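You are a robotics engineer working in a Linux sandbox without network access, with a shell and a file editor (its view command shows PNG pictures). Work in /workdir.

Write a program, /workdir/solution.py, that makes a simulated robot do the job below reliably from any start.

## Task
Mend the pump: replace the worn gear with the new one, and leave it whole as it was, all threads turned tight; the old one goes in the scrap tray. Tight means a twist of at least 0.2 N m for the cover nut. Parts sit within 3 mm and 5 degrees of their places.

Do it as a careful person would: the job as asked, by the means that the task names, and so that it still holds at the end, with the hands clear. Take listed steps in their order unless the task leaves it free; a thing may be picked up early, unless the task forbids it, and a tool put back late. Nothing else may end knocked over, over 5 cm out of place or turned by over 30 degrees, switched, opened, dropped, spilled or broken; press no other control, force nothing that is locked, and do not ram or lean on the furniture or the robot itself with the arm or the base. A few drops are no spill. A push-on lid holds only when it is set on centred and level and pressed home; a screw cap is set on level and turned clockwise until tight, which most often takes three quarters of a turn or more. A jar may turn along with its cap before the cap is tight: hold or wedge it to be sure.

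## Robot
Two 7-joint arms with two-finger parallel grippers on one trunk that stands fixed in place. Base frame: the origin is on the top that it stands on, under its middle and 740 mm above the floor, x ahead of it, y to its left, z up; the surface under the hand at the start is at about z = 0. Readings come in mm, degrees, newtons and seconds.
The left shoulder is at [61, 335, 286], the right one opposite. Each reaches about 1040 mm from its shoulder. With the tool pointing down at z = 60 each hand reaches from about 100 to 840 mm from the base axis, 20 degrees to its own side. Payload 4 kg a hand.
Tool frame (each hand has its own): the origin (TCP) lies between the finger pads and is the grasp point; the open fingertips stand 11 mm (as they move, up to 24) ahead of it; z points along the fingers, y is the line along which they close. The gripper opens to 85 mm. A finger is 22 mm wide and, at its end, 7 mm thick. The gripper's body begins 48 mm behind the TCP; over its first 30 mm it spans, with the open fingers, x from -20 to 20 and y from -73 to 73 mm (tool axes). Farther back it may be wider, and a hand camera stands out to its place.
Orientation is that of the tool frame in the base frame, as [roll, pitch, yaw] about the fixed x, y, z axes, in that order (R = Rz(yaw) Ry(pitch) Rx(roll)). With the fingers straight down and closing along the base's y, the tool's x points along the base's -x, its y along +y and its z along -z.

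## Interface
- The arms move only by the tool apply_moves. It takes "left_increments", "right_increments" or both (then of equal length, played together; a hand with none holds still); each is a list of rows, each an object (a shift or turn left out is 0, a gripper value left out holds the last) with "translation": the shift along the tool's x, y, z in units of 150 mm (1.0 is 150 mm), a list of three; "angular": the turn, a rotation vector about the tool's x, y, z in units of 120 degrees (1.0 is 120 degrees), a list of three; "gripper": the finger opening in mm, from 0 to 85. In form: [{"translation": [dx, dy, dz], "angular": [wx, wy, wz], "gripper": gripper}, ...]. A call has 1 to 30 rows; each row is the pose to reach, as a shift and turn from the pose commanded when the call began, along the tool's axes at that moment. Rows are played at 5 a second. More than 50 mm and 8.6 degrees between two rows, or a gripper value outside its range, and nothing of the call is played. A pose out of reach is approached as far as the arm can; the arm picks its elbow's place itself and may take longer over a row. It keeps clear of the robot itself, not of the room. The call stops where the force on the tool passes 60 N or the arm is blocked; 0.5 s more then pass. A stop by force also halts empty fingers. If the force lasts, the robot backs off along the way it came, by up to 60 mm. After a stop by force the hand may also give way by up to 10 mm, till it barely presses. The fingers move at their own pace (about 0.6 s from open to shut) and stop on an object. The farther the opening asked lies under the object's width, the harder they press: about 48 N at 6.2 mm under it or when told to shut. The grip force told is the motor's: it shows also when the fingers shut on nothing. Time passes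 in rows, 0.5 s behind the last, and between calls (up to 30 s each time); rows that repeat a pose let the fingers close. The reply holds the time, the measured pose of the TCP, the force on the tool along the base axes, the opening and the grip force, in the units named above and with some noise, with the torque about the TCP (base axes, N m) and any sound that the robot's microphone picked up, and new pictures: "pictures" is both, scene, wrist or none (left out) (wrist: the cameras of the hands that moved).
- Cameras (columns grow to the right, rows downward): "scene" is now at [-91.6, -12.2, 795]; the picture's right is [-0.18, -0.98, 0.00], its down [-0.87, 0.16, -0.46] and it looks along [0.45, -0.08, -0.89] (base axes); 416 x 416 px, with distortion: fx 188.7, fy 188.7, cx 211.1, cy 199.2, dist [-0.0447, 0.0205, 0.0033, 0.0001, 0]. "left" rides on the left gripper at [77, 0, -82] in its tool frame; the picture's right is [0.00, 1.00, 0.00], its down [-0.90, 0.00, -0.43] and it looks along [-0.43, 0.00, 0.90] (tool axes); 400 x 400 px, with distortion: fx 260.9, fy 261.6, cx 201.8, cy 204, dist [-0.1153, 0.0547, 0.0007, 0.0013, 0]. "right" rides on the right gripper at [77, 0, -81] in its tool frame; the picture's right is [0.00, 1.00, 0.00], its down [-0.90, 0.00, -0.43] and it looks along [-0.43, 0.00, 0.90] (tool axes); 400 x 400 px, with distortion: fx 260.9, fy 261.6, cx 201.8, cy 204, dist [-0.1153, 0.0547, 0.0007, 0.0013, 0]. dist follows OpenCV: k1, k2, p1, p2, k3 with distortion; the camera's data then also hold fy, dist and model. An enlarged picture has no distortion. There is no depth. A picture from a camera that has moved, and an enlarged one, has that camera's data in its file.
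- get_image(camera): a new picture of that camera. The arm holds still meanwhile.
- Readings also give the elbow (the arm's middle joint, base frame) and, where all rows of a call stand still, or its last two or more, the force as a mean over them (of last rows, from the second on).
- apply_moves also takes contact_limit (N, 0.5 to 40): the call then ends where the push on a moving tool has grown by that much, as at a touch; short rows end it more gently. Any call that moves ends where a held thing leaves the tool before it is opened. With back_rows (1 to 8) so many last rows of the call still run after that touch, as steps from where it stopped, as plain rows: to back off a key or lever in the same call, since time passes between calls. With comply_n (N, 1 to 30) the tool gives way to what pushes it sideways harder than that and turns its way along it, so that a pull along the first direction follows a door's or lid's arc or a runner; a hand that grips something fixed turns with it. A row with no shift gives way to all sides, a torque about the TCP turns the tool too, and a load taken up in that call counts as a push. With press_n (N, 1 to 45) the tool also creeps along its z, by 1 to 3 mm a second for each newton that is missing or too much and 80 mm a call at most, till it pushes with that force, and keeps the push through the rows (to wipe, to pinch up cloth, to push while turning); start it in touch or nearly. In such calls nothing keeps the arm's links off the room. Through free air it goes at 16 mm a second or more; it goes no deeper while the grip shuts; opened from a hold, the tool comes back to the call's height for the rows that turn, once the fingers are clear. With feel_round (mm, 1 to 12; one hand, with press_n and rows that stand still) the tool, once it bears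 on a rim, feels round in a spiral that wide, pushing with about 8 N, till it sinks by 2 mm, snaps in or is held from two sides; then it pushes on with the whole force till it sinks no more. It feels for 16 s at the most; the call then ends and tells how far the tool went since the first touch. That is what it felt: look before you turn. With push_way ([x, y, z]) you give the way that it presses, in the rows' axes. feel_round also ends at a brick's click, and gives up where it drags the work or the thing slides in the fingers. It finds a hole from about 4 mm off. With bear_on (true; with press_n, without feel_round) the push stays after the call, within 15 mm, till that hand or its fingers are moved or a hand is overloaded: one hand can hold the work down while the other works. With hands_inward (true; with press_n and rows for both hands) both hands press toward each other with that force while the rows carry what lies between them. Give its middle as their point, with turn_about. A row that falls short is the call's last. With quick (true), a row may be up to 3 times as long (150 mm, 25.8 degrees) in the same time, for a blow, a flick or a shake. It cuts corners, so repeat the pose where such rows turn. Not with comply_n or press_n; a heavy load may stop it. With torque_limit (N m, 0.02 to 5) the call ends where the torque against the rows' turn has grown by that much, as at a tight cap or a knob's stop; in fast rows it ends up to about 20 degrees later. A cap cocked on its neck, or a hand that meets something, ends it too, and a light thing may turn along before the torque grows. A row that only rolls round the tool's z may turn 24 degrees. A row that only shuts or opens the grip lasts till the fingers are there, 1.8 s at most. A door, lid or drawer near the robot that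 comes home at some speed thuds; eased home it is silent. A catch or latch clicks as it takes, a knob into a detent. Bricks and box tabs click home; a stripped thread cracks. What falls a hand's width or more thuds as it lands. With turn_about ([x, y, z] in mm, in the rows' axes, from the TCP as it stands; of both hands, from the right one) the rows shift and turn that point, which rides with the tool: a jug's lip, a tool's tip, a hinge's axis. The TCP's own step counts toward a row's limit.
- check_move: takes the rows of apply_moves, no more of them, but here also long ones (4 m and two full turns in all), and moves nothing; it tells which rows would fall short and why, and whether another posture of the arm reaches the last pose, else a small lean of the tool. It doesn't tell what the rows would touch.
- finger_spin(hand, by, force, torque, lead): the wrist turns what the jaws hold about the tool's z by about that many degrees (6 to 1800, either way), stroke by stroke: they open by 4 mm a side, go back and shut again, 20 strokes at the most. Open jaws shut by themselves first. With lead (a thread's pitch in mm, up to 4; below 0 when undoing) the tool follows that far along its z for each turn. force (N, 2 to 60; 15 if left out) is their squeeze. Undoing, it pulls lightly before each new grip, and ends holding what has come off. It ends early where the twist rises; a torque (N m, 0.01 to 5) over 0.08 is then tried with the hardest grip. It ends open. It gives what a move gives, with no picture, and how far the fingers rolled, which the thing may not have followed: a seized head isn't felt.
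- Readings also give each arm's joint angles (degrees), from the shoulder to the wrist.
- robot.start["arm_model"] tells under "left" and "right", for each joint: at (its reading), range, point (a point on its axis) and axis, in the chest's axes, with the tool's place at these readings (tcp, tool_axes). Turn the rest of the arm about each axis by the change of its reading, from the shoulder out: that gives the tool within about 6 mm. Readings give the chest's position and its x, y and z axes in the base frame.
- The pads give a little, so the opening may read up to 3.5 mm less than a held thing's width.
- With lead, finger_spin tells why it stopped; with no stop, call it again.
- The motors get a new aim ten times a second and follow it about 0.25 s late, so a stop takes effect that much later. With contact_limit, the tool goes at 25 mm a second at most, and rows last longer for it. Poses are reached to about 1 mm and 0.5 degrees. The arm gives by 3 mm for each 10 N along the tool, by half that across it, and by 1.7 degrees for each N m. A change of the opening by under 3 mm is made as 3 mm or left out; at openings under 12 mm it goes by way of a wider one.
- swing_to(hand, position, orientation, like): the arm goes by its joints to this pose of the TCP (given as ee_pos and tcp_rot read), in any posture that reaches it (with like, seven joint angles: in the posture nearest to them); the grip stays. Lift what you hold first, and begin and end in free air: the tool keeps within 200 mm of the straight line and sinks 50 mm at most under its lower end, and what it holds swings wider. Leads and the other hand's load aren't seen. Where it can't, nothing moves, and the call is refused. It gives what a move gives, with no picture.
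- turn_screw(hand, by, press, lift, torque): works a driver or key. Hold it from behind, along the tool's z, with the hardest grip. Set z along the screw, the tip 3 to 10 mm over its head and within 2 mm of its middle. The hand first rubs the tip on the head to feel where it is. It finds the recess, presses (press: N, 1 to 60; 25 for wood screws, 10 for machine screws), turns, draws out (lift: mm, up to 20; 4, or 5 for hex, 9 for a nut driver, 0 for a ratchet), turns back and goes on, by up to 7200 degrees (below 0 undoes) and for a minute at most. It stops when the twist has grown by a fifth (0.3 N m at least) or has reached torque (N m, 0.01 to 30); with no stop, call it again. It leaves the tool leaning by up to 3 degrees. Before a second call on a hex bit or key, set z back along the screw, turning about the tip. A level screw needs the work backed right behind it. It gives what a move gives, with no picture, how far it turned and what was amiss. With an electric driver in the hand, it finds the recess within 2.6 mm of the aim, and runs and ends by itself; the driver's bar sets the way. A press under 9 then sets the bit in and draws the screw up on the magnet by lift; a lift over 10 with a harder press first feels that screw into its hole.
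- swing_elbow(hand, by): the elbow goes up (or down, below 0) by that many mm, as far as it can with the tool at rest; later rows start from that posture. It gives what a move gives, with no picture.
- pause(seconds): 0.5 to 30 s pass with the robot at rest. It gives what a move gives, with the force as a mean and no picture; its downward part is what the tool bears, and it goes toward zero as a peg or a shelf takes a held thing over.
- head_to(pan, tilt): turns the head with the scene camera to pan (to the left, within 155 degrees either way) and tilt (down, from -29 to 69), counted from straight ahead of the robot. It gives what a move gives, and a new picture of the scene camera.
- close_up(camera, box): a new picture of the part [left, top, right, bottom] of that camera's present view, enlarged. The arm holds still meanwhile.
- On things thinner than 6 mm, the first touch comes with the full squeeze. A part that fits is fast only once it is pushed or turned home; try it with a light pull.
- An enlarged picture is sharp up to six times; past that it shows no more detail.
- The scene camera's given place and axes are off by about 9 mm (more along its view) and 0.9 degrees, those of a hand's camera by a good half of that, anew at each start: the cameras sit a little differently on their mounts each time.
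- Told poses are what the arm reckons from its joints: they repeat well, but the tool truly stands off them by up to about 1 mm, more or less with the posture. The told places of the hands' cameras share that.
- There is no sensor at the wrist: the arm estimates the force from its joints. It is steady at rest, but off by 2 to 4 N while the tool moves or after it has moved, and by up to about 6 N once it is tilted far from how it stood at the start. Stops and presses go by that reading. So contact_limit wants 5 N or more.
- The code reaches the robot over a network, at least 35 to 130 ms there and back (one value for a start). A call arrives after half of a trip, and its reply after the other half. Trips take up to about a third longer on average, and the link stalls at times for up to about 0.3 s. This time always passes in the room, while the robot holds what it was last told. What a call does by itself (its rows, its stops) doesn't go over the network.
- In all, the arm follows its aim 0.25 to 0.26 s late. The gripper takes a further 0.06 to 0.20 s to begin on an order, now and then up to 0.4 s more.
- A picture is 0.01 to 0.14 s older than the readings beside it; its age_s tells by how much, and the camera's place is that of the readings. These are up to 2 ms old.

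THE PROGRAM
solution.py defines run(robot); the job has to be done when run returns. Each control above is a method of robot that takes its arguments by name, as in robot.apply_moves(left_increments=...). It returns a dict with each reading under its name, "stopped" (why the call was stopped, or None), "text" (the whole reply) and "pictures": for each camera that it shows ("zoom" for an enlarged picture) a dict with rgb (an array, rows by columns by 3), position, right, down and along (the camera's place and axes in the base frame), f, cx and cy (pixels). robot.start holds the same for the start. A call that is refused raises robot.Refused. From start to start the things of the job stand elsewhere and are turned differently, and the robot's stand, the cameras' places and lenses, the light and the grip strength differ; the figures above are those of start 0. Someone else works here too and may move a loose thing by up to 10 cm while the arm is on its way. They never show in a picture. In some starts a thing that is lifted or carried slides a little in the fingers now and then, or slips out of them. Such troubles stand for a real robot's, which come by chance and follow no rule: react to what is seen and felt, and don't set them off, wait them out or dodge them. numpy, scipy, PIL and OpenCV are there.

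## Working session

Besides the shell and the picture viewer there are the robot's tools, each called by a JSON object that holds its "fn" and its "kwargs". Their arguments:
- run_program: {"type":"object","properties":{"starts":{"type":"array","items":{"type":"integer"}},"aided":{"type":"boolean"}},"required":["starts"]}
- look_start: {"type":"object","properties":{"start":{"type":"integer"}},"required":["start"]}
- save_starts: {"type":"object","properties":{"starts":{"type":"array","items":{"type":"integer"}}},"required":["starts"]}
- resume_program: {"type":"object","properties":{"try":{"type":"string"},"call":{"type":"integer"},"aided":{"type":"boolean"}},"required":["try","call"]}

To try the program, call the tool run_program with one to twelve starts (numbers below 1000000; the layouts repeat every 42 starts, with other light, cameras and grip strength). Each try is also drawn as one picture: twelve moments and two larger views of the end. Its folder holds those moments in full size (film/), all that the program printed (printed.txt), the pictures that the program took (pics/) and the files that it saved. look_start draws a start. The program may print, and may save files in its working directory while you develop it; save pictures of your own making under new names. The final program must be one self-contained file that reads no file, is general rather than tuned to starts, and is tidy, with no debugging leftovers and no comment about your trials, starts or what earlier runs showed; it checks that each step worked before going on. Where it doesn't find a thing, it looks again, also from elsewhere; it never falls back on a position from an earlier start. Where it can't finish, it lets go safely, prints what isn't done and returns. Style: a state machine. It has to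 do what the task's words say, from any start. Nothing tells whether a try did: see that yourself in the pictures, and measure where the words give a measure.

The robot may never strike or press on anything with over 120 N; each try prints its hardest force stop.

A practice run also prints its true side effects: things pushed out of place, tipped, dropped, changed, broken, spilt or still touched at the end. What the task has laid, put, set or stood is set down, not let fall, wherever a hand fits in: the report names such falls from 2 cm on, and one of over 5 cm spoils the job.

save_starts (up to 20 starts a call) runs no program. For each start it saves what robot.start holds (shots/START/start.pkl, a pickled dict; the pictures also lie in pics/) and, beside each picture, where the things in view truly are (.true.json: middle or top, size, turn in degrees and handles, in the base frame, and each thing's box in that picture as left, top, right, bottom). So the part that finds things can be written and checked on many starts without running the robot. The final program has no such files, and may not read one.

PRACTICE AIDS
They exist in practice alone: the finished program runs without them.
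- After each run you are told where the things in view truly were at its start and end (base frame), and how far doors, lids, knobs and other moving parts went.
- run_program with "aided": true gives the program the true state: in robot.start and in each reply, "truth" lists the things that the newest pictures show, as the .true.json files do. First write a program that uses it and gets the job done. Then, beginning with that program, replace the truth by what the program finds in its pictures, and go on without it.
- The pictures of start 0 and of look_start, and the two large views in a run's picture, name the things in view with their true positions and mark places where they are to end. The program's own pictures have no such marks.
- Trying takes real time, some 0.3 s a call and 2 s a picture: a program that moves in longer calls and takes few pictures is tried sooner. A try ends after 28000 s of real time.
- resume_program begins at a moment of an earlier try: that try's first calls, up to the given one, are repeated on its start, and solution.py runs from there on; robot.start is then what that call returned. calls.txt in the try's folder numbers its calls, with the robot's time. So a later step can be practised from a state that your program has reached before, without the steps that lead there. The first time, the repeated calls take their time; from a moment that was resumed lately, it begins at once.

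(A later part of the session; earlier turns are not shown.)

```bash
cd /workdir; mkdir -p dev; cat > dev/listing.py <<'E'
import json,pickle,glob
for s in range(44):
    d=pickle.load(open(f'shots/{s}/start.pkl','rb'))
    th={}
    for c in ['scene','left','right']:
        for t in json.load(open(f'shots/{s}/pics/000_{c}.true.json'))['things']:
            p=t.get('centre') or t.get('top')
            th[(t['name'],tuple(p))]=t
    print('==',s,'L',d['left_ee_pos'],d['left_tcp_rot'],'R',d['right_ee_pos'],d['right_tcp_rot'],'head',d['head pan, tilt'],'chest',d['chest position'])
    for (n,p),t in sorted(th.items()):
        if 'top' in t: continue
        print('    ',n,p,t['size'],t['yaw'],t.get('tilt'),t.get('foot_top_z'), [k for k in t if k not in('name','centre','size','yaw','tilt','foot_top_z','box')] or '')
E
python3 dev/listing.py
```

```text
== 0 L [429.6, 440.1, 280.9] [180.0, 0.0, 180.0] R [373.4, -41.1, 348.8] [180.0, -0.1, -180.0] head [-10.2, 62.6] chest [-0.0, -0.1, 285.8]
     cover nut (213.0, 44.0, 73.0) [27.0, 27.0, 27.0] -90.0 0 [60.0, 87.0] 
     cover nut (213.0, 136.0, 73.0) [27.0, 27.0, 27.0] -90.0 0 [60.0, 87.0] 
     gear holder (178.0, 420.0, 9.0) [60.0, 60.0, 17.0] -90.0 0 [0.0, 17.0] 
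     leaflet (600.0, -36.0, 133.0) [420.0, 193.0, 265.0] -96.0 0 [0.0, 265.0] 
     new gear (189.0, 233.0, 22.0) [36.0, 35.0, 43.0] 177.0 0 [0.0, 43.0] 
     pump cover (213.0, 90.0, 62.0) [116.0, 52.0, 22.0] -90.0 0 [51.0, 73.0] 
     scrap tray (203.0, -250.0, 15.0) [130.0, 110.0, 30.0] -90.0 0 [0.0, 30.0] 
== 1 L [455.8, 62.0, 374.4] [180.0, 0.0, 180.0] R [477.4, -259.9, 275.3] [180.0, 0.0, 179.9] head [-10.4, 50.4] chest [0.0, 0.0, 285.8]
     cover nut (464.0, -87.0, 73.0) [27.0, 27.0, 27.0] 0.0 0 [60.0, 87.0] 
     cover nut (556.0, -87.0, 73.0) [27.0, 27.0, 27.0] 0.0 0 [60.0, 87.0] 
     gear holder (247.0, -208.0, 9.0) [60.0, 60.0, 17.0] -34.0 0 [0.0, 17.0] 
     leaflet (532.0, 300.0, 133.0) [420.0, 193.0, 265.0] -3.0 0 [0.0, 265.0] 
     long roller (770.0, -327.0, 23.0) [26.0, 25.0, 45.0] -8.0 0 [0.0, 45.0] 
     new gear (207.0, -137.0, 16.0) [36.0, 35.0, 43.0] 61.0 123 [-15.0, 47.0] 
     pump cover (510.0, -87.0, 62.0) [116.0, 52.0, 22.0] 0.0 0 [51.0, 73.0] 
== 2 L [508.2, 482.6, 312.6] [180.0, 0.0, -180.0] R [375.4, -13.6, 341.0] [180.0, 0.0, 180.0] head [-4.7, 62.7] chest [0.1, -0.2, 285.7]
     cover nut (213.0, 44.0, 73.0) [27.0, 27.0, 27.0] -90.0 0 [60.0, 87.0] 
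     cover nut (213.0, 136.0, 73.0) [27.0, 27.0, 27.0] -90.0 0 [60.0, 87.0] 
     leaflet (566.0, 207.0, 133.0) [420.0, 193.0, 265.0] -98.0 0 [0.0, 265.0] 
     new gear (281.0, 280.0, 22.0) [36.0, 35.0, 43.0] 129.0 0 [0.0, 43.0] 
     pump cover (213.0, 90.0, 62.0) [116.0, 52.0, 22.0] -90.0 0 [51.0, 73.0] 
     scrap tray (203.0, -250.0, 15.0) [130.0, 110.0, 30.0] -90.0 0 [0.0, 30.0] 
== 3 L [433.6, 328.1, 375.6] [-180.0, 0.1, -180.0] R [455.1, -68.9, 270.5] [180.0, 0.0, 179.8] head [-0.9, 68.8] chest [-0.0, 0.1, 285.9]
     cover nut (213.0, 44.0, 73.0) [27.0, 27.0, 27.0] -90.0 0 [60.0, 87.0] 
     cover nut (213.0, 136.0, 73.0) [27.0, 27.0, 27.0] -90.0 0 [60.0, 87.0] 
     leaflet (574.0, 115.0, 133.0) [420.0, 193.0, 265.0] -86.0 0 [0.0, 265.0] 
     new gear (311.0, 238.0, 22.0) [36.0, 35.0, 43.0] -165.0 0 [0.0, 43.0] 
     pump cover (213.0, 90.0, 62.0) [116.0, 52.0, 22.0] -90.0 0 [51.0, 73.0] 
     scrap tray (203.0, -250.0, 15.0) [130.0, 110.0, 30.0] -90.0 0 [0.0, 30.0] 
== 4 L [446.9, 107.3, 297.2] [180.0, 0.0, -180.0] R [426.0, -172.9, 347.0] [179.9, 0.1, 179.9] head [-10.5, 54.3] chest [-0.2, 0.0, 285.9]
     cover nut (213.0, -56.0, 73.0) [27.0, 27.0, 27.0] -90.0 0 [60.0, 87.0] 
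     cover nut (213.0, 36.0, 73.0) [27.0, 27.0, 27.0] -90.0 0 [60.0, 87.0] 
     gear holder (178.0, 320.0, 9.0) [60.0, 60.0, 17.0] -90.0 0 [0.0, 17.0] 
     leaflet (598.0, -112.0, 133.0) [420.0, 193.0, 265.0] -87.0 0 [0.0, 265.0] 
     new gear (267.0, 284.0, 22.0) [36.0, 35.0, 43.0] -166.0 0 [0.0, 43.0] 
     pump cover (213.0, -10.0, 62.0) [116.0, 52.0, 22.0] -90.0 0 [51.0, 73.0] 
     scrap tray (203.0, -350.0, 15.0) [130.0, 110.0, 30.0] -90.0 0 [0.0, 30.0] 
== 5 L [446.6, 108.6, 298.6] [-180.0, 0.0, 179.9] R [457.3, -294.3, 291.0] [-180.0, 0.0, 179.9] head [-27.0, 58.5] chest [-0.0, -0.0, 285.8]
     cover nut (464.0, -87.0, 73.0) [27.0, 27.0, 27.0] 0.0 0 [60.0, 87.0] 
     cover nut (556.0, -87.0, 73.0) [27.0, 27.0, 27.0] 0.0 0 [60.0, 87.0] 
     gear holder (180.0, -122.0, 9.0) [60.0, 60.0, 17.0] 0.0 0 [0.0, 17.0] 
     leaflet (463.0, 214.0, 133.0) [420.0, 193.0, 265.0] -1.0 0 [0.0, 265.0] 
     long roller (770.0, -327.0, 23.0) [26.0, 25.0, 45.0] -8.0 0 [0.0, 45.0] 
     new gear (96.0, -200.0, 22.0) [36.0, 35.0, 43.0] -29.0 0 [0.0, 43.0] 
     pump cover (510.0, -87.0, 62.0) [116.0, 52.0, 22.0] 0.0 0 [51.0, 73.0] 
== 6 L [450.9, 434.9, 362.5] [-179.9, -0.1, 180.0] R [373.7, -42.0, 321.9] [-180.0, 0.0, 180.0] head [-2.8, 68.8] chest [-0.1, 0.0, 285.9]
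     cover nut (213.0, 44.0, 73.0) [27.0, 27.0, 27.0] -90.0 0 [60.0, 87.0] 
     cover nut (213.0, 136.0, 73.0) [27.0, 27.0, 27.0] -90.0 0 [60.0, 87.0] 
     gear holder (178.0, 420.0, 9.0) [60.0, 60.0, 17.0] -90.0 0 [0.0, 17.0] 
     leaflet (537.0, 145.0, 133.0) [420.0, 193.0, 265.0] -92.0 0 [0.0, 265.0] 
     new gear (325.0, 248.0, 22.0) [36.0, 35.0, 43.0] 121.0 0 [0.0, 43.0] 
     pump cover (213.0, 90.0, 62.0) [116.0, 52.0, 22.0] -90.0 0 [51.0, 73.0] 
     scrap tray (203.0, -250.0, 15.0) [130.0, 110.0, 30.0] -90.0 0 [0.0, 30.0] 
== 7 L [538.6, 72.2, 315.1] [180.0, 0.0, 180.0] R [455.1, -296.9, 349.1] [180.0, 0.0, -180.0] head [-12.6, 54.0] chest [-0.1, -0.1, 285.9]
     cover nut (464.0, -87.0, 73.0) [27.0, 27.0, 27.0] 0.0 0 [60.0, 87.0] 
     cover nut (556.0, -87.0, 73.0) [27.0, 27.0, 27.0] 0.0 0 [60.0, 87.0] 
     leaflet (587.0, 197.0, 133.0) [420.0, 193.0, 265.0] -10.0 0 [0.0, 265.0] 
     new gear (248.0, -206.0, 22.0) [36.0, 35.0, 43.0] -67.0 0 [0.0, 43.0] 
     pump cover (510.0, -87.0, 62.0) [116.0, 52.0, 22.0] 0.0 0 [51.0, 73.0] 
== 8 L [442.4, 316.0, 349.2] [-180.0, 0.0, 180.0] R [452.9, -80.2, 299.2] [-180.0, 0.0, 179.9] head [3.7, 68.8] chest [0.1, -0.0, 285.7]
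     cover nut (213.0, 44.0, 73.0) [27.0, 27.0, 27.0] -90.0 0 [60.0, 87.0] 
     cover nut (213.0, 136.0, 73.0) [27.0, 27.0, 27.0] -90.0 0 [60.0, 87.0] 
     gear holder (178.0, 420.0, 9.0) [60.0, 60.0, 17.0] -90.0 0 [0.0, 17.0] 
     leaflet (571.0, 193.0, 133.0) [420.0, 193.0, 265.0] -92.0 0 [0.0, 265.0] 
     new gear (176.0, 221.0, 22.0) [36.0, 35.0, 43.0] 30.0 0 [0.0, 43.0] 
     pump cover (213.0, 90.0, 62.0) [116.0, 52.0, 22.0] -90.0 0 [51.0, 73.0] 
     scrap tray (203.0, -250.0, 15.0) [130.0, 110.0, 30.0] -90.0 0 [0.0, 30.0] 
== 9 L [452.7, 81.2, 374.4] [180.0, 0.0, 180.0] R [500.3, -366.2, 285.6] [-179.9, 0.1, 179.9] head [-26.2, 51.7] chest [0.1, -0.1, 285.8]
     cover nut (464.0, -87.0, 73.0) [27.0, 27.0, 27.0] 0.0 0 [60.0, 87.0] 
     cover nut (556.0, -87.0, 73.0) [27.0, 27.0, 27.0] 0.0 0 [60.0, 87.0] 
     leaflet (528.0, 173.0, 133.0) [420.0, 193.0, 265.0] -8.0 0 [0.0, 265.0] 
     long roller (770.0, -327.0, 23.0) [26.0, 25.0, 45.0] -8.0 0 [0.0, 45.0] 
     new gear (338.0, -258.0, 22.0) [36.0, 35.0, 43.0] 179.0 0 [0.0, 43.0] 
     pump cover (510.0, -87.0, 62.0) [116.0, 52.0, 22.0] 0.0 0 [51.0, 73.0] 
== 10 L [457.1, -49.5, 377.8] [-180.0, 0.0, 179.9] R [456.4, -597.8, 269.0] [-179.9, -0.1, -179.9] head [-11.4, 65.0] chest [-0.1, 0.1, 285.8]
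     cover nut (213.0, -156.0, 73.0) [27.0, 27.0, 27.0] -90.0 0 [60.0, 87.0] 
     cover nut (213.0, -64.0, 73.0) [27.0, 27.0, 27.0] -90.0 0 [60.0, 87.0] 
     leaflet (587.0, 7.0, 133.0) [420.0, 193.0, 265.0] -88.0 0 [0.0, 265.0] 
     new gear (82.0, 230.0, 22.0) [36.0, 35.0, 43.0] -52.0 0 [0.0, 43.0] 
     pump cover (213.0, -110.0, 62.0) [116.0, 52.0, 22.0] -90.0 0 [51.0, 73.0] 
     scrap tray (203.0, -450.0, 15.0) [130.0, 110.0, 30.0] -90.0 0 [0.0, 30.0] 
== 11 L [404.7, 218.5, 341.4] [-180.0, 0.0, 179.9] R [504.0, -202.9, 275.4] [180.0, 0.0, 179.9] head [0.6, 68.8] chest [0.0, -0.1, 285.5]
     cover nut (213.0, -56.0, 73.0) [27.0, 27.0, 27.0] -90.0 0 [60.0, 87.0] 
     cover nut (213.0, 36.0, 73.0) [27.0, 27.0, 27.0] -90.0 0 [60.0, 87.0] 
     gear holder (178.0, 320.0, 9.0) [60.0, 60.0, 17.0] -90.0 0 [0.0, 17.0] 
     leaflet (600.0, -4.0, 133.0) [420.0, 193.0, 265.0] -91.0 0 [0.0, 265.0] 
     new gear (193.0, 404.0, 22.0) [36.0, 35.0, 43.0] -118.0 0 [0.0, 43.0] 
     pump cover (213.0, -10.0, 62.0) [116.0, 52.0, 22.0] -90.0 0 [51.0, 73.0] 
     scrap tray (203.0, -350.0, 15.0) [130.0, 110.0, 30.0] -90.0 0 [0.0, 30.0] 
== 12 L [483.0, 492.8, 342.9] [179.9, 0.2, 180.0] R [375.6, 23.2, 270.9] [180.0, 0.0, 179.9] head [-2.1, 68.4] chest [-0.1, -0.0, 285.8]
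     cover nut (263.0, 94.0, 73.0) [27.0, 27.0, 27.0] -90.0 0 [60.0, 87.0] 
     cover nut (263.0, 186.0, 73.0) [27.0, 27.0, 27.0] -90.0 0 [60.0, 87.0] 
     gear holder (228.0, 470.0, 9.0) [60.0, 60.0, 17.0] -90.0 0 [0.0, 17.0] 
     leaflet (533.0, 181.0, 133.0) [420.0, 193.0, 265.0] -107.0 0 [0.0, 265.0] 
     new gear (115.0, 159.0, 22.0) [36.0, 35.0, 43.0] 58.0 0 [0.0, 43.0] 
     pump cover (263.0, 140.0, 62.0) [116.0, 52.0, 22.0] -90.0 0 [51.0, 73.0] 
     scrap tray (253.0, -200.0, 15.0) [130.0, 110.0, 30.0] -90.0 0 [0.0, 30.0] 
== 13 L [459.5, 11.8, 378.3] [-179.9, 0.0, 180.0] R [494.1, -501.0, 311.3] [180.0, -0.1, 179.9] head [-13.0, 68.8] chest [0.1, -0.0, 285.8]
     cover nut (213.0, -106.0, 73.0) [27.0, 27.0, 27.0] -90.0 0 [60.0, 87.0] 
     cover nut (213.0, -14.0, 73.0) [27.0, 27.0, 27.0] -90.0 0 [60.0, 87.0] 
     leaflet (557.0, -184.0, 133.0) [420.0, 193.0, 265.0] -71.0 0 [0.0, 265.0] 
     new gear (212.0, 148.0, 22.0) [36.0, 35.0, 43.0] -104.0 0 [0.0, 43.0] 
     pump cover (213.0, -60.0, 62.0) [116.0, 52.0, 22.0] -90.0 0 [51.0, 73.0] 
     scrap tray (203.0, -400.0, 15.0) [130.0, 110.0, 30.0] -90.0 0 [0.0, 30.0] 
== 14 L [491.8, 388.9, 309.0] [-180.0, 0.0, 179.9] R [375.4, -24.2, 348.0] [-180.0, 0.0, 180.0] head [3.7, 64.6] chest [0.0, 0.1, 285.9]
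     cover nut (263.0, 44.0, 73.0) [27.0, 27.0, 27.0] -90.0 0 [60.0, 87.0] 
     cover nut (263.0, 136.0, 73.0) [27.0, 27.0, 27.0] -90.0 0 [60.0, 87.0] 
     gear holder (228.0, 420.0, 9.0) [60.0, 60.0, 17.0] -90.0 0 [0.0, 17.0] 
     leaflet (559.0, 190.0, 133.0) [420.0, 193.0, 265.0] -101.0 0 [0.0, 265.0] 
     new gear (244.0, 324.0, 22.0) [36.0, 35.0, 43.0] 156.0 0 [0.0, 43.0] 
     pump cover (263.0, 90.0, 62.0) [116.0, 52.0, 22.0] -90.0 0 [51.0, 73.0] 
     scrap tray (253.0, -250.0, 15.0) [130.0, 110.0, 30.0] -90.0 0 [0.0, 30.0] 
== 15 L [369.2, 529.7, 328.7] [180.0, 0.0, 180.0] R [376.6, -6.1, 276.2] [180.0, 0.1, -179.9] head [8.0, 63.3] chest [0.0, -0.1, 285.7]
     cover nut (263.0, 94.0, 73.0) [27.0, 27.0, 27.0] -90.0 0 [60.0, 87.0] 
     cover nut (263.0, 186.0, 73.0) [27.0, 27.0, 27.0] -90.0 0 [60.0, 87.0] 
     gear holder (228.0, 470.0, 9.0) [60.0, 60.0, 17.0] -90.0 0 [0.0, 17.0] 
     leaflet (617.0, 140.0, 133.0) [420.0, 193.0, 265.0] -82.0 0 [0.0, 265.0] 
     long roller (23.0, -120.0, 23.0) [26.0, 25.0, 45.0] -98.0 0 [0.0, 45.0] 
     new gear (185.0, 362.0, 22.0) [36.0, 35.0, 43.0] 163.0 0 [0.0, 43.0] 
     pump cover (263.0, 140.0, 62.0) [116.0, 52.0, 22.0] -90.0 0 [51.0, 73.0] 
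     scrap tray (253.0, -200.0, 15.0) [130.0, 110.0, 30.0] -90.0 0 [0.0, 30.0] 
== 16 L [525.8, 382.0, 308.4] [180.0, 0.0, -180.0] R [375.5, -19.9, 362.1] [-180.0, -0.1, 179.9] head [-4.2, 64.8] chest [-0.0, 0.0, 285.7]
     cover nut (213.0, 44.0, 73.0) [27.0, 27.0, 27.0] -90.0 0 [60.0, 87.0] 
     cover nut (213.0, 136.0, 73.0) [27.0, 27.0, 27.0] -90.0 0 [60.0, 87.0] 
     leaflet (564.0, 138.0, 133.0) [420.0, 193.0, 265.0] -103.0 0 [0.0, 265.0] 
     new gear (212.0, 255.0, 22.0) [36.0, 35.0, 43.0] -129.0 0 [0.0, 43.0] 
     pump cover (213.0, 90.0, 62.0) [116.0, 52.0, 22.0] -90.0 0 [51.0, 73.0] 
== 17 L [463.8, 283.6, 328.3] [180.0, 0.1, -179.9] R [434.3, -150.2, 350.5] [180.0, 0.0, -180.0] head [-6.6, 68.8] chest [-0.1, 0.0, 285.9]
     cover nut (213.0, -6.0, 73.0) [27.0, 27.0, 27.0] -90.0 0 [60.0, 87.0] 
     cover nut (213.0, 86.0, 73.0) [27.0, 27.0, 27.0] -90.0 0 [60.0, 87.0] 
     gear holder (178.0, 370.0, 9.0) [60.0, 60.0, 17.0] -90.0 0 [0.0, 17.0] 
     leaflet (567.0, 127.0, 133.0) [420.0, 193.0, 265.0] -90.0 0 [0.0, 265.0] 
     new gear (86.0, 191.0, 22.0) [36.0, 35.0, 43.0] 75.0 0 [0.0, 43.0] 
     pump cover (213.0, 40.0, 62.0) [116.0, 52.0, 22.0] -90.0 0 [51.0, 73.0] 
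     scrap tray (203.0, -300.0, 15.0) [130.0, 110.0, 30.0] -90.0 0 [0.0, 30.0] 
== 18 L [428.1, 168.2, 308.1] [-180.0, 0.0, -180.0] R [431.8, -159.9, 347.8] [180.0, 0.0, 179.9] head [-13.0, 68.8] chest [0.0, -0.1, 285.7]
     cover nut (213.0, -6.0, 73.0) [27.0, 27.0, 27.0] -90.0 0 [60.0, 87.0] 
     cover nut (213.0, 86.0, 73.0) [27.0, 27.0, 27.0] -90.0 0 [60.0, 87.0] 
     gear holder (178.0, 370.0, 9.0) [60.0, 60.0, 17.0] -90.0 0 [0.0, 17.0] 
     leaflet (534.0, -36.0, 133.0) [420.0, 193.0, 265.0] -93.0 0 [0.0, 265.0] 
     new gear (125.0, 58.0, 22.0) [36.0, 35.0, 43.0] -60.0 0 [0.0, 43.0] 
     pump cover (213.0, 40.0, 62.0) [116.0, 52.0, 22.0] -90.0 0 [51.0, 73.0] 
     scrap tray (203.0, -300.0, 15.0) [130.0, 110.0, 30.0] -90.0 0 [0.0, 30.0] 
== 19 L [537.2, 81.3, 314.2] [-180.0, 0.0, 179.9] R [449.3, -305.4, 285.3] [-179.9, 0.0, -179.9] head [0.0, 48.3] chest [-0.0, -0.1, 285.9]
     cover nut (464.0, -87.0, 73.0) [27.0, 27.0, 27.0] 0.0 0 [60.0, 87.0] 
     cover nut (556.0, -87.0, 73.0) [27.0, 27.0, 27.0] 0.0 0 [60.0, 87.0] 
     gear holder (180.0, -122.0, 9.0) [60.0, 60.0, 17.0] 0.0 0 [0.0, 17.0] 
     leaflet (543.0, 254.0, 133.0) [420.0, 193.0, 265.0] 6.0 0 [0.0, 265.0] 
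     long roller (770.0, -327.0, 23.0) [26.0, 25.0, 45.0] -8.0 0 [0.0, 45.0] 
     new gear (234.0, -189.0, 22.0) [36.0, 35.0, 43.0] -165.0 0 [0.0, 43.0] 
     pump cover (510.0, -87.0, 62.0) [116.0, 52.0, 22.0] 0.0 0 [51.0, 73.0] 
== 20 L [535.9, 90.1, 274.6] [-180.0, 0.0, 180.0] R [402.9, -221.4, 364.8] [179.9, 0.0, -180.0] head [-9.6, 68.8] chest [0.0, 0.0, 285.8]
     cover nut (213.0, -56.0, 73.0) [27.0, 27.0, 27.0] -90.0 0 [60.0, 87.0] 
     cover nut (213.0, 36.0, 73.0) [27.0, 27.0, 27.0] -90.0 0 [60.0, 87.0] 
     leaflet (565.0, 26.0, 133.0) [420.0, 193.0, 265.0] -82.0 0 [0.0, 265.0] 
     new gear (184.0, 139.0, 22.0) [36.0, 35.0, 43.0] -109.0 0 [0.0, 43.0] 
     pump cover (213.0, -10.0, 62.0) [116.0, 52.0, 22.0] -90.0 0 [51.0, 73.0] 
     scrap tray (203.0, -350.0, 15.0) [130.0, 110.0, 30.0] -90.0 0 [0.0, 30.0] 
== 21 L [428.2, 167.7, 321.4] [-180.0, 0.0, 179.9] R [433.3, -154.1, 329.3] [-180.0, 0.0, 179.9] head [-0.1, 68.8] chest [-0.1, -0.0, 285.8]
     cover nut (213.0, -56.0, 73.0) [27.0, 27.0, 27.0] -90.0 0 [60.0, 87.0] 
     cover nut (213.0, 36.0, 73.0) [27.0, 27.0, 27.0] -90.0 0 [60.0, 87.0] 
     gear holder (178.0, 320.0, 9.0) [60.0, 60.0, 17.0] -90.0 0 [0.0, 17.0] 
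     leaflet (572.0, -91.0, 133.0) [420.0, 193.0, 265.0] -101.0 0 [0.0, 265.0] 
     new gear (325.0, 342.0, 22.0) [36.0, 35.0, 43.0] -24.0 0 [0.0, 43.0] 
     pump cover (213.0, -10.0, 62.0) [116.0, 52.0, 22.0] -90.0 0 [51.0, 73.0] 
     scrap tray (203.0, -350.0, 15.0) [130.0, 110.0, 30.0] -90.0 0 [0.0, 30.0] 
== 22 L [459.5, -23.2, 371.1] [-180.0, 0.0, 179.9] R [379.5, -474.0, 327.4] [179.9, -0.1, 179.9] head [-11.3, 65.9] chest [0.0, 0.0, 285.8]
     cover nut (213.0, -156.0, 73.0) [27.0, 27.0, 27.0] -90.0 0 [60.0, 87.0] 
     cover nut (213.0, -64.0, 73.0) [27.0, 27.0, 27.0] -90.0 0 [60.0, 87.0] 
     leaflet (495.0, -213.0, 133.0) [420.0, 193.0, 265.0] -91.0 0 [0.0, 265.0] 
     new gear (61.0, 223.0, 22.0) [36.0, 35.0, 43.0] -68.0 0 [0.0, 43.0] 
     pump cover (213.0, -110.0, 62.0) [116.0, 52.0, 22.0] -90.0 0 [51.0, 73.0] 
     scrap tray (203.0, -450.0, 15.0) [130.0, 110.0, 30.0] -90.0 0 [0.0, 30.0] 
== 23 L [369.1, 73.2, 358.7] [180.0, 0.0, 180.0] R [364.7, -280.4, 332.0] [-179.9, 0.1, 180.0] head [-14.1, 59.2] chest [0.0, 0.0, 285.8]
     cover nut (464.0, -87.0, 73.0) [27.0, 27.0, 27.0] 0.0 0 [60.0, 87.0] 
     cover nut (556.0, -87.0, 73.0) [27.0, 27.0, 27.0] 0.0 0 [60.0, 87.0] 
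     gear holder (180.0, -122.0, 9.0) [60.0, 60.0, 17.0] 0.0 0 [0.0, 17.0] 
     leaflet (405.0, 248.0, 133.0) [420.0, 193.0, 265.0] -16.0 0 [0.0, 265.0] 
     new gear (213.0, -205.0, 22.0) [36.0, 35.0, 43.0] -73.0 0 [0.0, 43.0] 
     pump cover (510.0, -87.0, 62.0) [116.0, 52.0, 22.0] 0.0 0 [51.0, 73.0] 
== 24 L [498.6, 215.1, 278.2] [-179.9, 0.0, 180.0] R [500.0, -210.8, 288.3] [179.9, -0.1, 179.9] head [-2.8, 68.0] chest [0.0, 0.0, 285.9]
     cover nut (213.0, -56.0, 73.0) [27.0, 27.0, 27.0] -90.0 0 [60.0, 87.0] 
     cover nut (213.0, 36.0, 73.0) [27.0, 27.0, 27.0] -90.0 0 [60.0, 87.0] 
     gear holder (178.0, 320.0, 9.0) [60.0, 60.0, 17.0] -90.0 0 [0.0, 17.0] 
     leaflet (560.0, 87.0, 133.0) [420.0, 193.0, 265.0] -88.0 0 [0.0, 265.0] 
     new gear (237.0, 387.0, 22.0) [36.0, 35.0, 43.0] -59.0 0 [0.0, 43.0] 
     pump cover (213.0, -10.0, 62.0) [116.0, 52.0, 22.0] -90.0 0 [51.0, 73.0] 
     scrap tray (203.0, -350.0, 15.0) [130.0, 110.0, 30.0] -90.0 0 [0.0, 30.0] 
== 25 L [437.3, 449.2, 275.6] [-180.0, 0.0, 179.8] R [375.9, 15.9, 354.7] [-180.0, 0.0, 180.0] head [1.2, 63.7] chest [0.1, 0.1, 285.7]
     cover nut (263.0, 94.0, 73.0) [27.0, 27.0, 27.0] -90.0 0 [60.0, 87.0] 
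     cover nut (263.0, 186.0, 73.0) [27.0, 27.0, 27.0] -90.0 0 [60.0, 87.0] 
     gear holder (228.0, 470.0, 9.0) [60.0, 60.0, 17.0] -90.0 0 [0.0, 17.0] 
     leaflet (625.0, 263.0, 133.0) [420.0, 193.0, 265.0] -83.0 0 [0.0, 265.0] 
     new gear (96.0, 185.0, 22.0) [36.0, 35.0, 43.0] -136.0 0 [0.0, 43.0] 
     pump cover (263.0, 140.0, 62.0) [116.0, 52.0, 22.0] -90.0 0 [51.0, 73.0] 
     scrap tray (253.0, -200.0, 15.0) [130.0, 110.0, 30.0] -90.0 0 [0.0, 30.0] 
== 26 L [436.3, 143.1, 324.3] [179.9, 0.0, 179.9] R [527.4, -237.1, 269.1] [180.0, 0.1, 179.9] head [3.3, 68.8] chest [-0.1, 0.0, 285.5]
     cover nut (213.0, -56.0, 73.0) [27.0, 27.0, 27.0] -90.0 0 [60.0, 87.0] 
     cover nut (213.0, 36.0, 73.0) [27.0, 27.0, 27.0] -90.0 0 [60.0, 87.0] 
     gear holder (178.0, 320.0, 9.0) [60.0, 60.0, 17.0] -90.0 0 [0.0, 17.0] 
     leaflet (477.0, 18.0, 133.0) [420.0, 193.0, 265.0] -82.0 0 [0.0, 265.0] 
     pump cover (213.0, -10.0, 62.0) [116.0, 52.0, 22.0] -90.0 0 [51.0, 73.0] 
     scrap tray (203.0, -350.0, 15.0) [130.0, 110.0, 30.0] -90.0 0 [0.0, 30.0] 
== 27 L [538.2, 75.5, 299.5] [180.0, 0.0, 180.0] R [477.7, -457.8, 343.7] [-180.0, 0.0, 180.0] head [-13.3, 68.8] chest [0.1, -0.0, 285.7]
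     cover nut (213.0, -106.0, 73.0) [27.0, 27.0, 27.0] -90.0 0 [60.0, 87.0] 
     cover nut (213.0, -14.0, 73.0) [27.0, 27.0, 27.0] -90.0 0 [60.0, 87.0] 
     leaflet (509.0, -54.0, 133.0) [420.0, 193.0, 265.0] -72.0 0 [0.0, 265.0] 
     new gear (228.0, 204.0, 22.0) [36.0, 35.0, 43.0] 104.0 0 [0.0, 43.0] 
     pump cover (213.0, -60.0, 62.0) [116.0, 52.0, 22.0] -90.0 0 [51.0, 73.0] 
     scrap tray (203.0, -400.0, 15.0) [130.0, 110.0, 30.0] -90.0 0 [0.0, 30.0] 
== 28 L [469.6, 274.0, 280.0] [180.0, 0.0, -180.0] R [428.8, -164.3, 322.2] [180.0, -0.1, 180.0] head [-11.6, 68.8] chest [-0.0, 0.0, 286.0]
     cover nut (213.0, -6.0, 73.0) [27.0, 27.0, 27.0] -90.0 0 [60.0, 87.0] 
     cover nut (213.0, 86.0, 73.0) [27.0, 27.0, 27.0] -90.0 0 [60.0, 87.0] 
     gear holder (178.0, 370.0, 9.0) [60.0, 60.0, 17.0] -90.0 0 [0.0, 17.0] 
     leaflet (568.0, 136.0, 133.0) [420.0, 193.0, 265.0] -83.0 0 [0.0, 265.0] 
     new gear (303.0, 211.0, 22.0) [36.0, 35.0, 43.0] -105.0 0 [0.0, 43.0] 
     pump cover (213.0, 40.0, 62.0) [116.0, 52.0, 22.0] -90.0 0 [51.0, 73.0] 
     scrap tray (203.0, -300.0, 15.0) [130.0, 110.0, 30.0] -90.0 0 [0.0, 30.0] 
== 29 L [458.9, -34.1, 368.1] [180.0, 0.0, 180.0] R [473.3, -607.3, 284.3] [-179.9, 0.0, 179.9] head [-21.2, 68.0] chest [-0.0, 0.0, 285.7]
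     cover nut (213.0, -256.0, 73.0) [27.0, 27.0, 27.0] -90.0 0 [60.0, 87.0] 
     cover nut (213.0, -164.0, 73.0) [27.0, 27.0, 27.0] -90.0 0 [60.0, 87.0] 
     leaflet (581.0, -236.0, 133.0) [420.0, 193.0, 265.0] -78.0 0 [0.0, 265.0] 
     new gear (34.0, 209.0, 22.0) [36.0, 35.0, 43.0] 43.0 0 [0.0, 43.0] 
     pump cover (213.0, -210.0, 62.0) [116.0, 52.0, 22.0] -90.0 0 [51.0, 73.0] 
     scrap tray (203.0, -550.0, 15.0) [130.0, 110.0, 30.0] -90.0 0 [0.0, 30.0] 
== 30 L [454.8, -68.1, 377.9] [180.0, 0.0, -180.0] R [385.5, -494.4, 324.5] [-180.0, 0.0, -180.0] head [-18.1, 68.8] chest [0.1, -0.0, 285.8]
     cover nut (213.0, -156.0, 73.0) [27.0, 27.0, 27.0] -90.0 0 [60.0, 87.0] 
     cover nut (213.0, -64.0, 73.0) [27.0, 27.0, 27.0] -90.0 0 [60.0, 87.0] 
     leaflet (559.0, -203.0, 133.0) [420.0, 193.0, 265.0] -90.0 0 [0.0, 265.0] 
     new gear (118.0, 126.0, 22.0) [36.0, 35.0, 43.0] 108.0 0 [0.0, 43.0] 
     pump cover (213.0, -110.0, 62.0) [116.0, 52.0, 22.0] -90.0 0 [51.0, 73.0] 
     scrap tray (203.0, -450.0, 15.0) [130.0, 110.0, 30.0] -90.0 0 [0.0, 30.0] 
== 31 L [466.9, 393.1, 286.1] [179.9, 0.0, 179.9] R [372.9, -49.4, 317.6] [180.0, 0.0, -180.0] head [-1.0, 65.3] chest [0.0, -0.1, 285.9]
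     cover nut (263.0, 44.0, 73.0) [27.0, 27.0, 27.0] -90.0 0 [60.0, 87.0] 
     cover nut (263.0, 136.0, 73.0) [27.0, 27.0, 27.0] -90.0 0 [60.0, 87.0] 
     gear holder (228.0, 420.0, 9.0) [60.0, 60.0, 17.0] -90.0 0 [0.0, 17.0] 
     leaflet (605.0, 176.0, 133.0) [420.0, 193.0, 265.0] -91.0 0 [0.0, 265.0] 
     new gear (240.0, 241.0, 22.0) [36.0, 35.0, 43.0] -104.0 0 [0.0, 43.0] 
     pump cover (263.0, 90.0, 62.0) [116.0, 52.0, 22.0] -90.0 0 [51.0, 73.0] 
     scrap tray (253.0, -250.0, 15.0) [130.0, 110.0, 30.0] -90.0 0 [0.0, 30.0] 
== 32 L [478.2, 441.3, 373.6] [179.9, 0.0, 179.9] R [375.8, 14.5, 268.9] [-180.0, 0.0, -180.0] head [-7.2, 67.4] chest [0.1, 0.1, 285.9]
     cover nut (263.0, 94.0, 73.0) [27.0, 27.0, 27.0] -90.0 0 [60.0, 87.0] 
     cover nut (263.0, 186.0, 73.0) [27.0, 27.0, 27.0] -90.0 0 [60.0, 87.0] 
     gear holder (228.0, 470.0, 9.0) [60.0, 60.0, 17.0] -90.0 0 [0.0, 17.0] 
     leaflet (559.0, 144.0, 133.0) [420.0, 193.0, 265.0] -93.0 0 [0.0, 265.0] 
     new gear (148.0, 72.0, 22.0) [36.0, 35.0, 43.0] -103.0 0 [0.0, 43.0] 
     pump cover (263.0, 140.0, 62.0) [116.0, 52.0, 22.0] -90.0 0 [51.0, 73.0] 
     scrap tray (253.0, -200.0, 15.0) [130.0, 110.0, 30.0] -90.0 0 [0.0, 30.0] 
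== 33 L [481.8, 401.3, 370.9] [-180.0, 0.1, 179.9] R [368.4, -78.9, 371.0] [-180.0, 0.0, 179.8] head [0.6, 64.1] chest [0.1, 0.1, 285.7]
     cover nut (263.0, 44.0, 73.0) [27.0, 27.0, 27.0] -90.0 0 [60.0, 87.0] 
     cover nut (263.0, 136.0, 73.0) [27.0, 27.0, 27.0] -90.0 0 [60.0, 87.0] 
     gear holder (228.0, 420.0, 9.0) [60.0, 60.0, 17.0] -90.0 0 [0.0, 17.0] 
     leaflet (543.0, 67.0, 133.0) [420.0, 193.0, 265.0] -91.0 0 [0.0, 265.0] 
     new gear (119.0, 116.0, 22.0) [36.0, 35.0, 43.0] 9.0 0 [0.0, 43.0] 
     pump cover (263.0, 90.0, 62.0) [116.0, 52.0, 22.0] -90.0 0 [51.0, 73.0] 
     scrap tray (253.0, -250.0, 15.0) [130.0, 110.0, 30.0] -90.0 0 [0.0, 30.0] 
== 34 L [448.7, 103.0, 278.7] [-180.0, 0.1, -179.9] R [466.1, -279.5, 324.1] [-180.0, 0.0, 180.0] head [-1.8, 56.8] chest [-0.0, -0.0, 285.9]
     cover nut (464.0, -87.0, 73.0) [27.0, 27.0, 27.0] 0.0 0 [60.0, 87.0] 
     cover nut (556.0, -87.0, 73.0) [27.0, 27.0, 27.0] 0.0 0 [60.0, 87.0] 
     gear holder (180.0, -122.0, 9.0) [60.0, 60.0, 17.0] 0.0 0 [0.0, 17.0] 
     leaflet (500.0, 194.0, 133.0) [420.0, 193.0, 265.0] -20.0 0 [0.0, 265.0] 
     long roller (770.0, -327.0, 23.0) [26.0, 25.0, 45.0] -8.0 0 [0.0, 45.0] 
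     new gear (280.0, -45.0, 22.0) [36.0, 35.0, 43.0] -138.0 0 [0.0, 43.0] 
     pump cover (510.0, -87.0, 62.0) [116.0, 52.0, 22.0] 0.0 0 [51.0, 73.0] 
== 35 L [447.7, 438.9, 368.0] [-180.0, 0.0, 179.9] R [455.0, -65.9, 371.6] [-179.9, 0.0, 179.9] head [7.2, 68.8] chest [-0.0, 0.1, 285.9]
     cover nut (213.0, 44.0, 73.0) [27.0, 27.0, 27.0] -90.0 0 [60.0, 87.0] 
     cover nut (213.0, 136.0, 73.0) [27.0, 27.0, 27.0] -90.0 0 [60.0, 87.0] 
     leaflet (545.0, -32.0, 133.0) [420.0, 193.0, 265.0] -79.0 0 [0.0, 265.0] 
     new gear (176.0, 265.0, 22.0) [36.0, 35.0, 43.0] 98.0 0 [0.0, 43.0] 
     pump cover (213.0, 90.0, 62.0) [116.0, 52.0, 22.0] -90.0 0 [51.0, 73.0] 
== 36 L [407.4, 470.1, 322.8] [-180.0, 0.0, -180.0] R [375.0, -28.3, 307.2] [-180.0, 0.0, 179.9] head [-1.1, 68.8] chest [0.2, 0.1, 285.9]
     cover nut (263.0, 94.0, 73.0) [27.0, 27.0, 27.0] -90.0 0 [60.0, 87.0] 
     cover nut (263.0, 186.0, 73.0) [27.0, 27.0, 27.0] -90.0 0 [60.0, 87.0] 
     gear holder (228.0, 470.0, 9.0) [60.0, 60.0, 17.0] -90.0 0 [0.0, 17.0] 
     leaflet (571.0, 78.0, 133.0) [420.0, 193.0, 265.0] -92.0 0 [0.0, 265.0] 
     new gear (124.0, 186.0, 22.0) [36.0, 35.0, 43.0] -92.0 0 [0.0, 43.0] 
     pump cover (263.0, 140.0, 62.0) [116.0, 52.0, 22.0] -90.0 0 [51.0, 73.0] 
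     scrap tray (253.0, -200.0, 15.0) [130.0, 110.0, 30.0] -90.0 0 [0.0, 30.0] 
== 37 L [430.0, 409.9, 340.9] [180.0, 0.0, -180.0] R [375.2, -4.5, 279.7] [-179.9, -0.1, 179.9] head [1.1, 68.1] chest [0.1, -0.1, 285.9]
     cover nut (263.0, 94.0, 73.0) [27.0, 27.0, 27.0] -90.0 0 [60.0, 87.0] 
     cover nut (263.0, 186.0, 73.0) [27.0, 27.0, 27.0] -90.0 0 [60.0, 87.0] 
     gear holder (228.0, 470.0, 9.0) [60.0, 60.0, 17.0] -90.0 0 [0.0, 17.0] 
     leaflet (542.0, 106.0, 133.0) [420.0, 193.0, 265.0] -106.0 0 [0.0, 265.0] 
     new gear (103.0, 188.0, 22.0) [36.0, 35.0, 43.0] -81.0 0 [0.0, 43.0] 
     pump cover (263.0, 140.0, 62.0) [116.0, 52.0, 22.0] -90.0 0 [51.0, 73.0] 
     scrap tray (253.0, -200.0, 15.0) [130.0, 110.0, 30.0] -90.0 0 [0.0, 30.0] 
== 38 L [368.9, 72.0, 348.7] [-179.9, -0.1, 180.0] R [349.9, -297.1, 362.4] [-180.0, 0.0, -179.8] head [-11.8, 46.8] chest [0.0, 0.0, 285.8]
     cover nut (464.0, -87.0, 73.0) [27.0, 27.0, 27.0] 0.0 0 [60.0, 87.0] 
     cover nut (556.0, -87.0, 73.0) [27.0, 27.0, 27.0] 0.0 0 [60.0, 87.0] 
     gear holder (180.0, -122.0, 9.0) [60.0, 60.0, 17.0] 0.0 0 [0.0, 17.0] 
     leaflet (621.0, 177.0, 133.0) [420.0, 193.0, 265.0] -7.0 0 [0.0, 265.0] 
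     new gear (219.0, -238.0, 22.0) [36.0, 35.0, 43.0] -58.0 0 [0.0, 43.0] 
     pump cover (510.0, -87.0, 62.0) [116.0, 52.0, 22.0] 0.0 0 [51.0, 73.0] 
== 39 L [537.9, 79.0, 332.5] [-180.0, 0.0, -179.9] R [504.5, -404.1, 312.0] [179.9, 0.0, 180.0] head [-20.8, 61.8] chest [-0.1, -0.1, 285.6]
     cover nut (464.0, -87.0, 73.0) [27.0, 27.0, 27.0] 0.0 0 [60.0, 87.0] 
     cover nut (556.0, -87.0, 73.0) [27.0, 27.0, 27.0] 0.0 0 [60.0, 87.0] 
     leaflet (415.0, 249.0, 133.0) [420.0, 193.0, 265.0] -11.0 0 [0.0, 265.0] 
     long roller (770.0, -327.0, 23.0) [26.0, 25.0, 45.0] -8.0 0 [0.0, 45.0] 
     new gear (77.0, -212.0, 22.0) [36.0, 35.0, 43.0] -35.0 0 [0.0, 43.0] 
     pump cover (510.0, -87.0, 62.0) [116.0, 52.0, 22.0] 0.0 0 [51.0, 73.0] 
== 40 L [494.8, 384.9, 322.4] [-180.0, 0.0, 180.0] R [372.5, -49.3, 310.0] [180.0, -0.1, -179.9] head [7.8, 69.0] chest [-0.1, -0.1, 285.9]
     cover nut (213.0, 44.0, 73.0) [27.0, 27.0, 27.0] -90.0 0 [60.0, 87.0] 
     cover nut (213.0, 136.0, 73.0) [27.0, 27.0, 27.0] -90.0 0 [60.0, 87.0] 
     gear holder (178.0, 420.0, 9.0) [60.0, 60.0, 17.0] -90.0 0 [0.0, 17.0] 
     leaflet (518.0, 28.0, 133.0) [420.0, 193.0, 265.0] -85.0 0 [0.0, 265.0] 
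     new gear (177.0, 319.0, 22.0) [36.0, 35.0, 43.0] -95.0 0 [0.0, 43.0] 
     pump cover (213.0, 90.0, 62.0) [116.0, 52.0, 22.0] -90.0 0 [51.0, 73.0] 
     scrap tray (203.0, -250.0, 15.0) [130.0, 110.0, 30.0] -90.0 0 [0.0, 30.0] 
== 41 L [481.1, 612.4, 287.1] [180.0, 0.0, 179.9] R [376.2, -4.8, 285.8] [179.8, 0.0, 179.9] head [13.9, 66.3] chest [-0.1, -0.2, 285.9]
     cover nut (263.0, 94.0, 73.0) [27.0, 27.0, 27.0] -90.0 0 [60.0, 87.0] 
     cover nut (263.0, 186.0, 73.0) [27.0, 27.0, 27.0] -90.0 0 [60.0, 87.0] 
     gear holder (228.0, 470.0, 9.0) [60.0, 60.0, 17.0] -90.0 0 [0.0, 17.0] 
     leaflet (575.0, 86.0, 133.0) [420.0, 193.0, 265.0] -107.0 0 [0.0, 265.0] 
     new gear (203.0, 281.0, 16.0) [36.0, 35.0, 43.0] 155.0 123 [-16.0, 48.0] 
     pump cover (263.0, 140.0, 62.0) [116.0, 52.0, 22.0] -90.0 0 [51.0, 73.0] 
     scrap tray (253.0, -200.0, 15.0) [130.0, 110.0, 30.0] -90.0 0 [0.0, 30.0] 
== 42 L [526.5, 407.5, 342.8] [-180.0, 0.0, -180.0] R [373.1, -45.9, 335.1] [-180.0, 0.0, -180.0] head [0.9, 57.4] chest [0.1, 0.1, 285.7]
     cover nut (213.0, 44.0, 73.0) [27.0, 27.0, 27.0] -90.0 0 [60.0, 87.0] 
     cover nut (213.0, 136.0, 73.0) [27.0, 27.0, 27.0] -90.0 0 [60.0, 87.0] 
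     leaflet (600.0, -35.0, 133.0) [420.0, 193.0, 265.0] -96.0 0 [0.0, 265.0] 
     new gear (189.0, 233.0, 22.0) [36.0, 35.0, 43.0] 177.0 0 [0.0, 43.0] 
     pump cover (213.0, 90.0, 62.0) [116.0, 52.0, 22.0] -90.0 0 [51.0, 73.0] 
     scrap tray (203.0, -250.0, 15.0) [130.0, 110.0, 30.0] -90.0 0 [0.0, 30.0] 
== 43 L [446.5, 108.6, 291.6] [180.0, -0.1, 179.9] R [467.5, -278.4, 353.1] [-180.0, 0.0, 179.9] head [-7.4, 58.1] chest [-0.0, 0.0, 285.8]
     cover nut (464.0, -87.0, 73.0) [27.0, 27.0, 27.0] 0.0 0 [60.0, 87.0] 
     cover nut (556.0, -87.0, 73.0) [27.0, 27.0, 27.0] 0.0 0 [60.0, 87.0] 
     gear holder (247.0, -208.0, 9.0) [60.0, 60.0, 17.0] -34.0 0 [0.0, 17.0] 
     leaflet (532.0, 300.0, 133.0) [420.0, 193.0, 265.0] -3.0 0 [0.0, 265.0] 
     new gear (207.0, -137.0, 16.0) [36.0, 35.0, 43.0] 61.0 123 [-15.0, 47.0] 
     pump cover (510.0, -87.0, 62.0) [116.0, 52.0, 22.0] 0.0 0 [51.0, 73.0] 
```

```bash
cd /workdir; cat > dev/mont.py <<'E'
import sys,cv2,numpy as np
def mont(files,out,cols=3,scale=1.0,labels=None):
    ims=[]
    for i,f in enumerate(files):
        im=cv2.imread(f) if isinstance(f,str) else f
        ims.append(im)
    h=max(i.shape[0] for i in ims); w=max(i.shape[1] for i in ims)
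    rows=(len(ims)+cols-1)//cols
    W=int(w*scale);H=int(h*scale)
    M=np.zeros((rows*H,cols*W,3),np.uint8)
    for k,im in enumerate(ims):
        im=cv2.resize(im,None,fx=scale,fy=scale,interpolation=cv2.INTER_CUBIC if scale>1 else cv2.INTER_AREA)[:H,:W]
        if labels: cv2.putText(im,str(labels[k]),(4,16),0,0.5,(0,255,255),1)
        r,c=divmod(k,cols); M[r*H:r*H+im.shape[0],c*W:c*W+im.shape[1]]=im
    cv2.imwrite(out,M)
if __name__=='__main__':
    out=sys.argv[1];cols=int(sys.argv[2]);sc=float(sys.argv[3]);fs=sys.argv[4:]
    mont(fs,out,cols,sc,[f.replace('/pics','').replace('.png','')[-28:] for f in fs])
E
python3 dev/mont.py dev/m.png 3 1.4 shots/{1,5,10,12,29,41}/pics/000_scene.png
```

```text
(no output)
```

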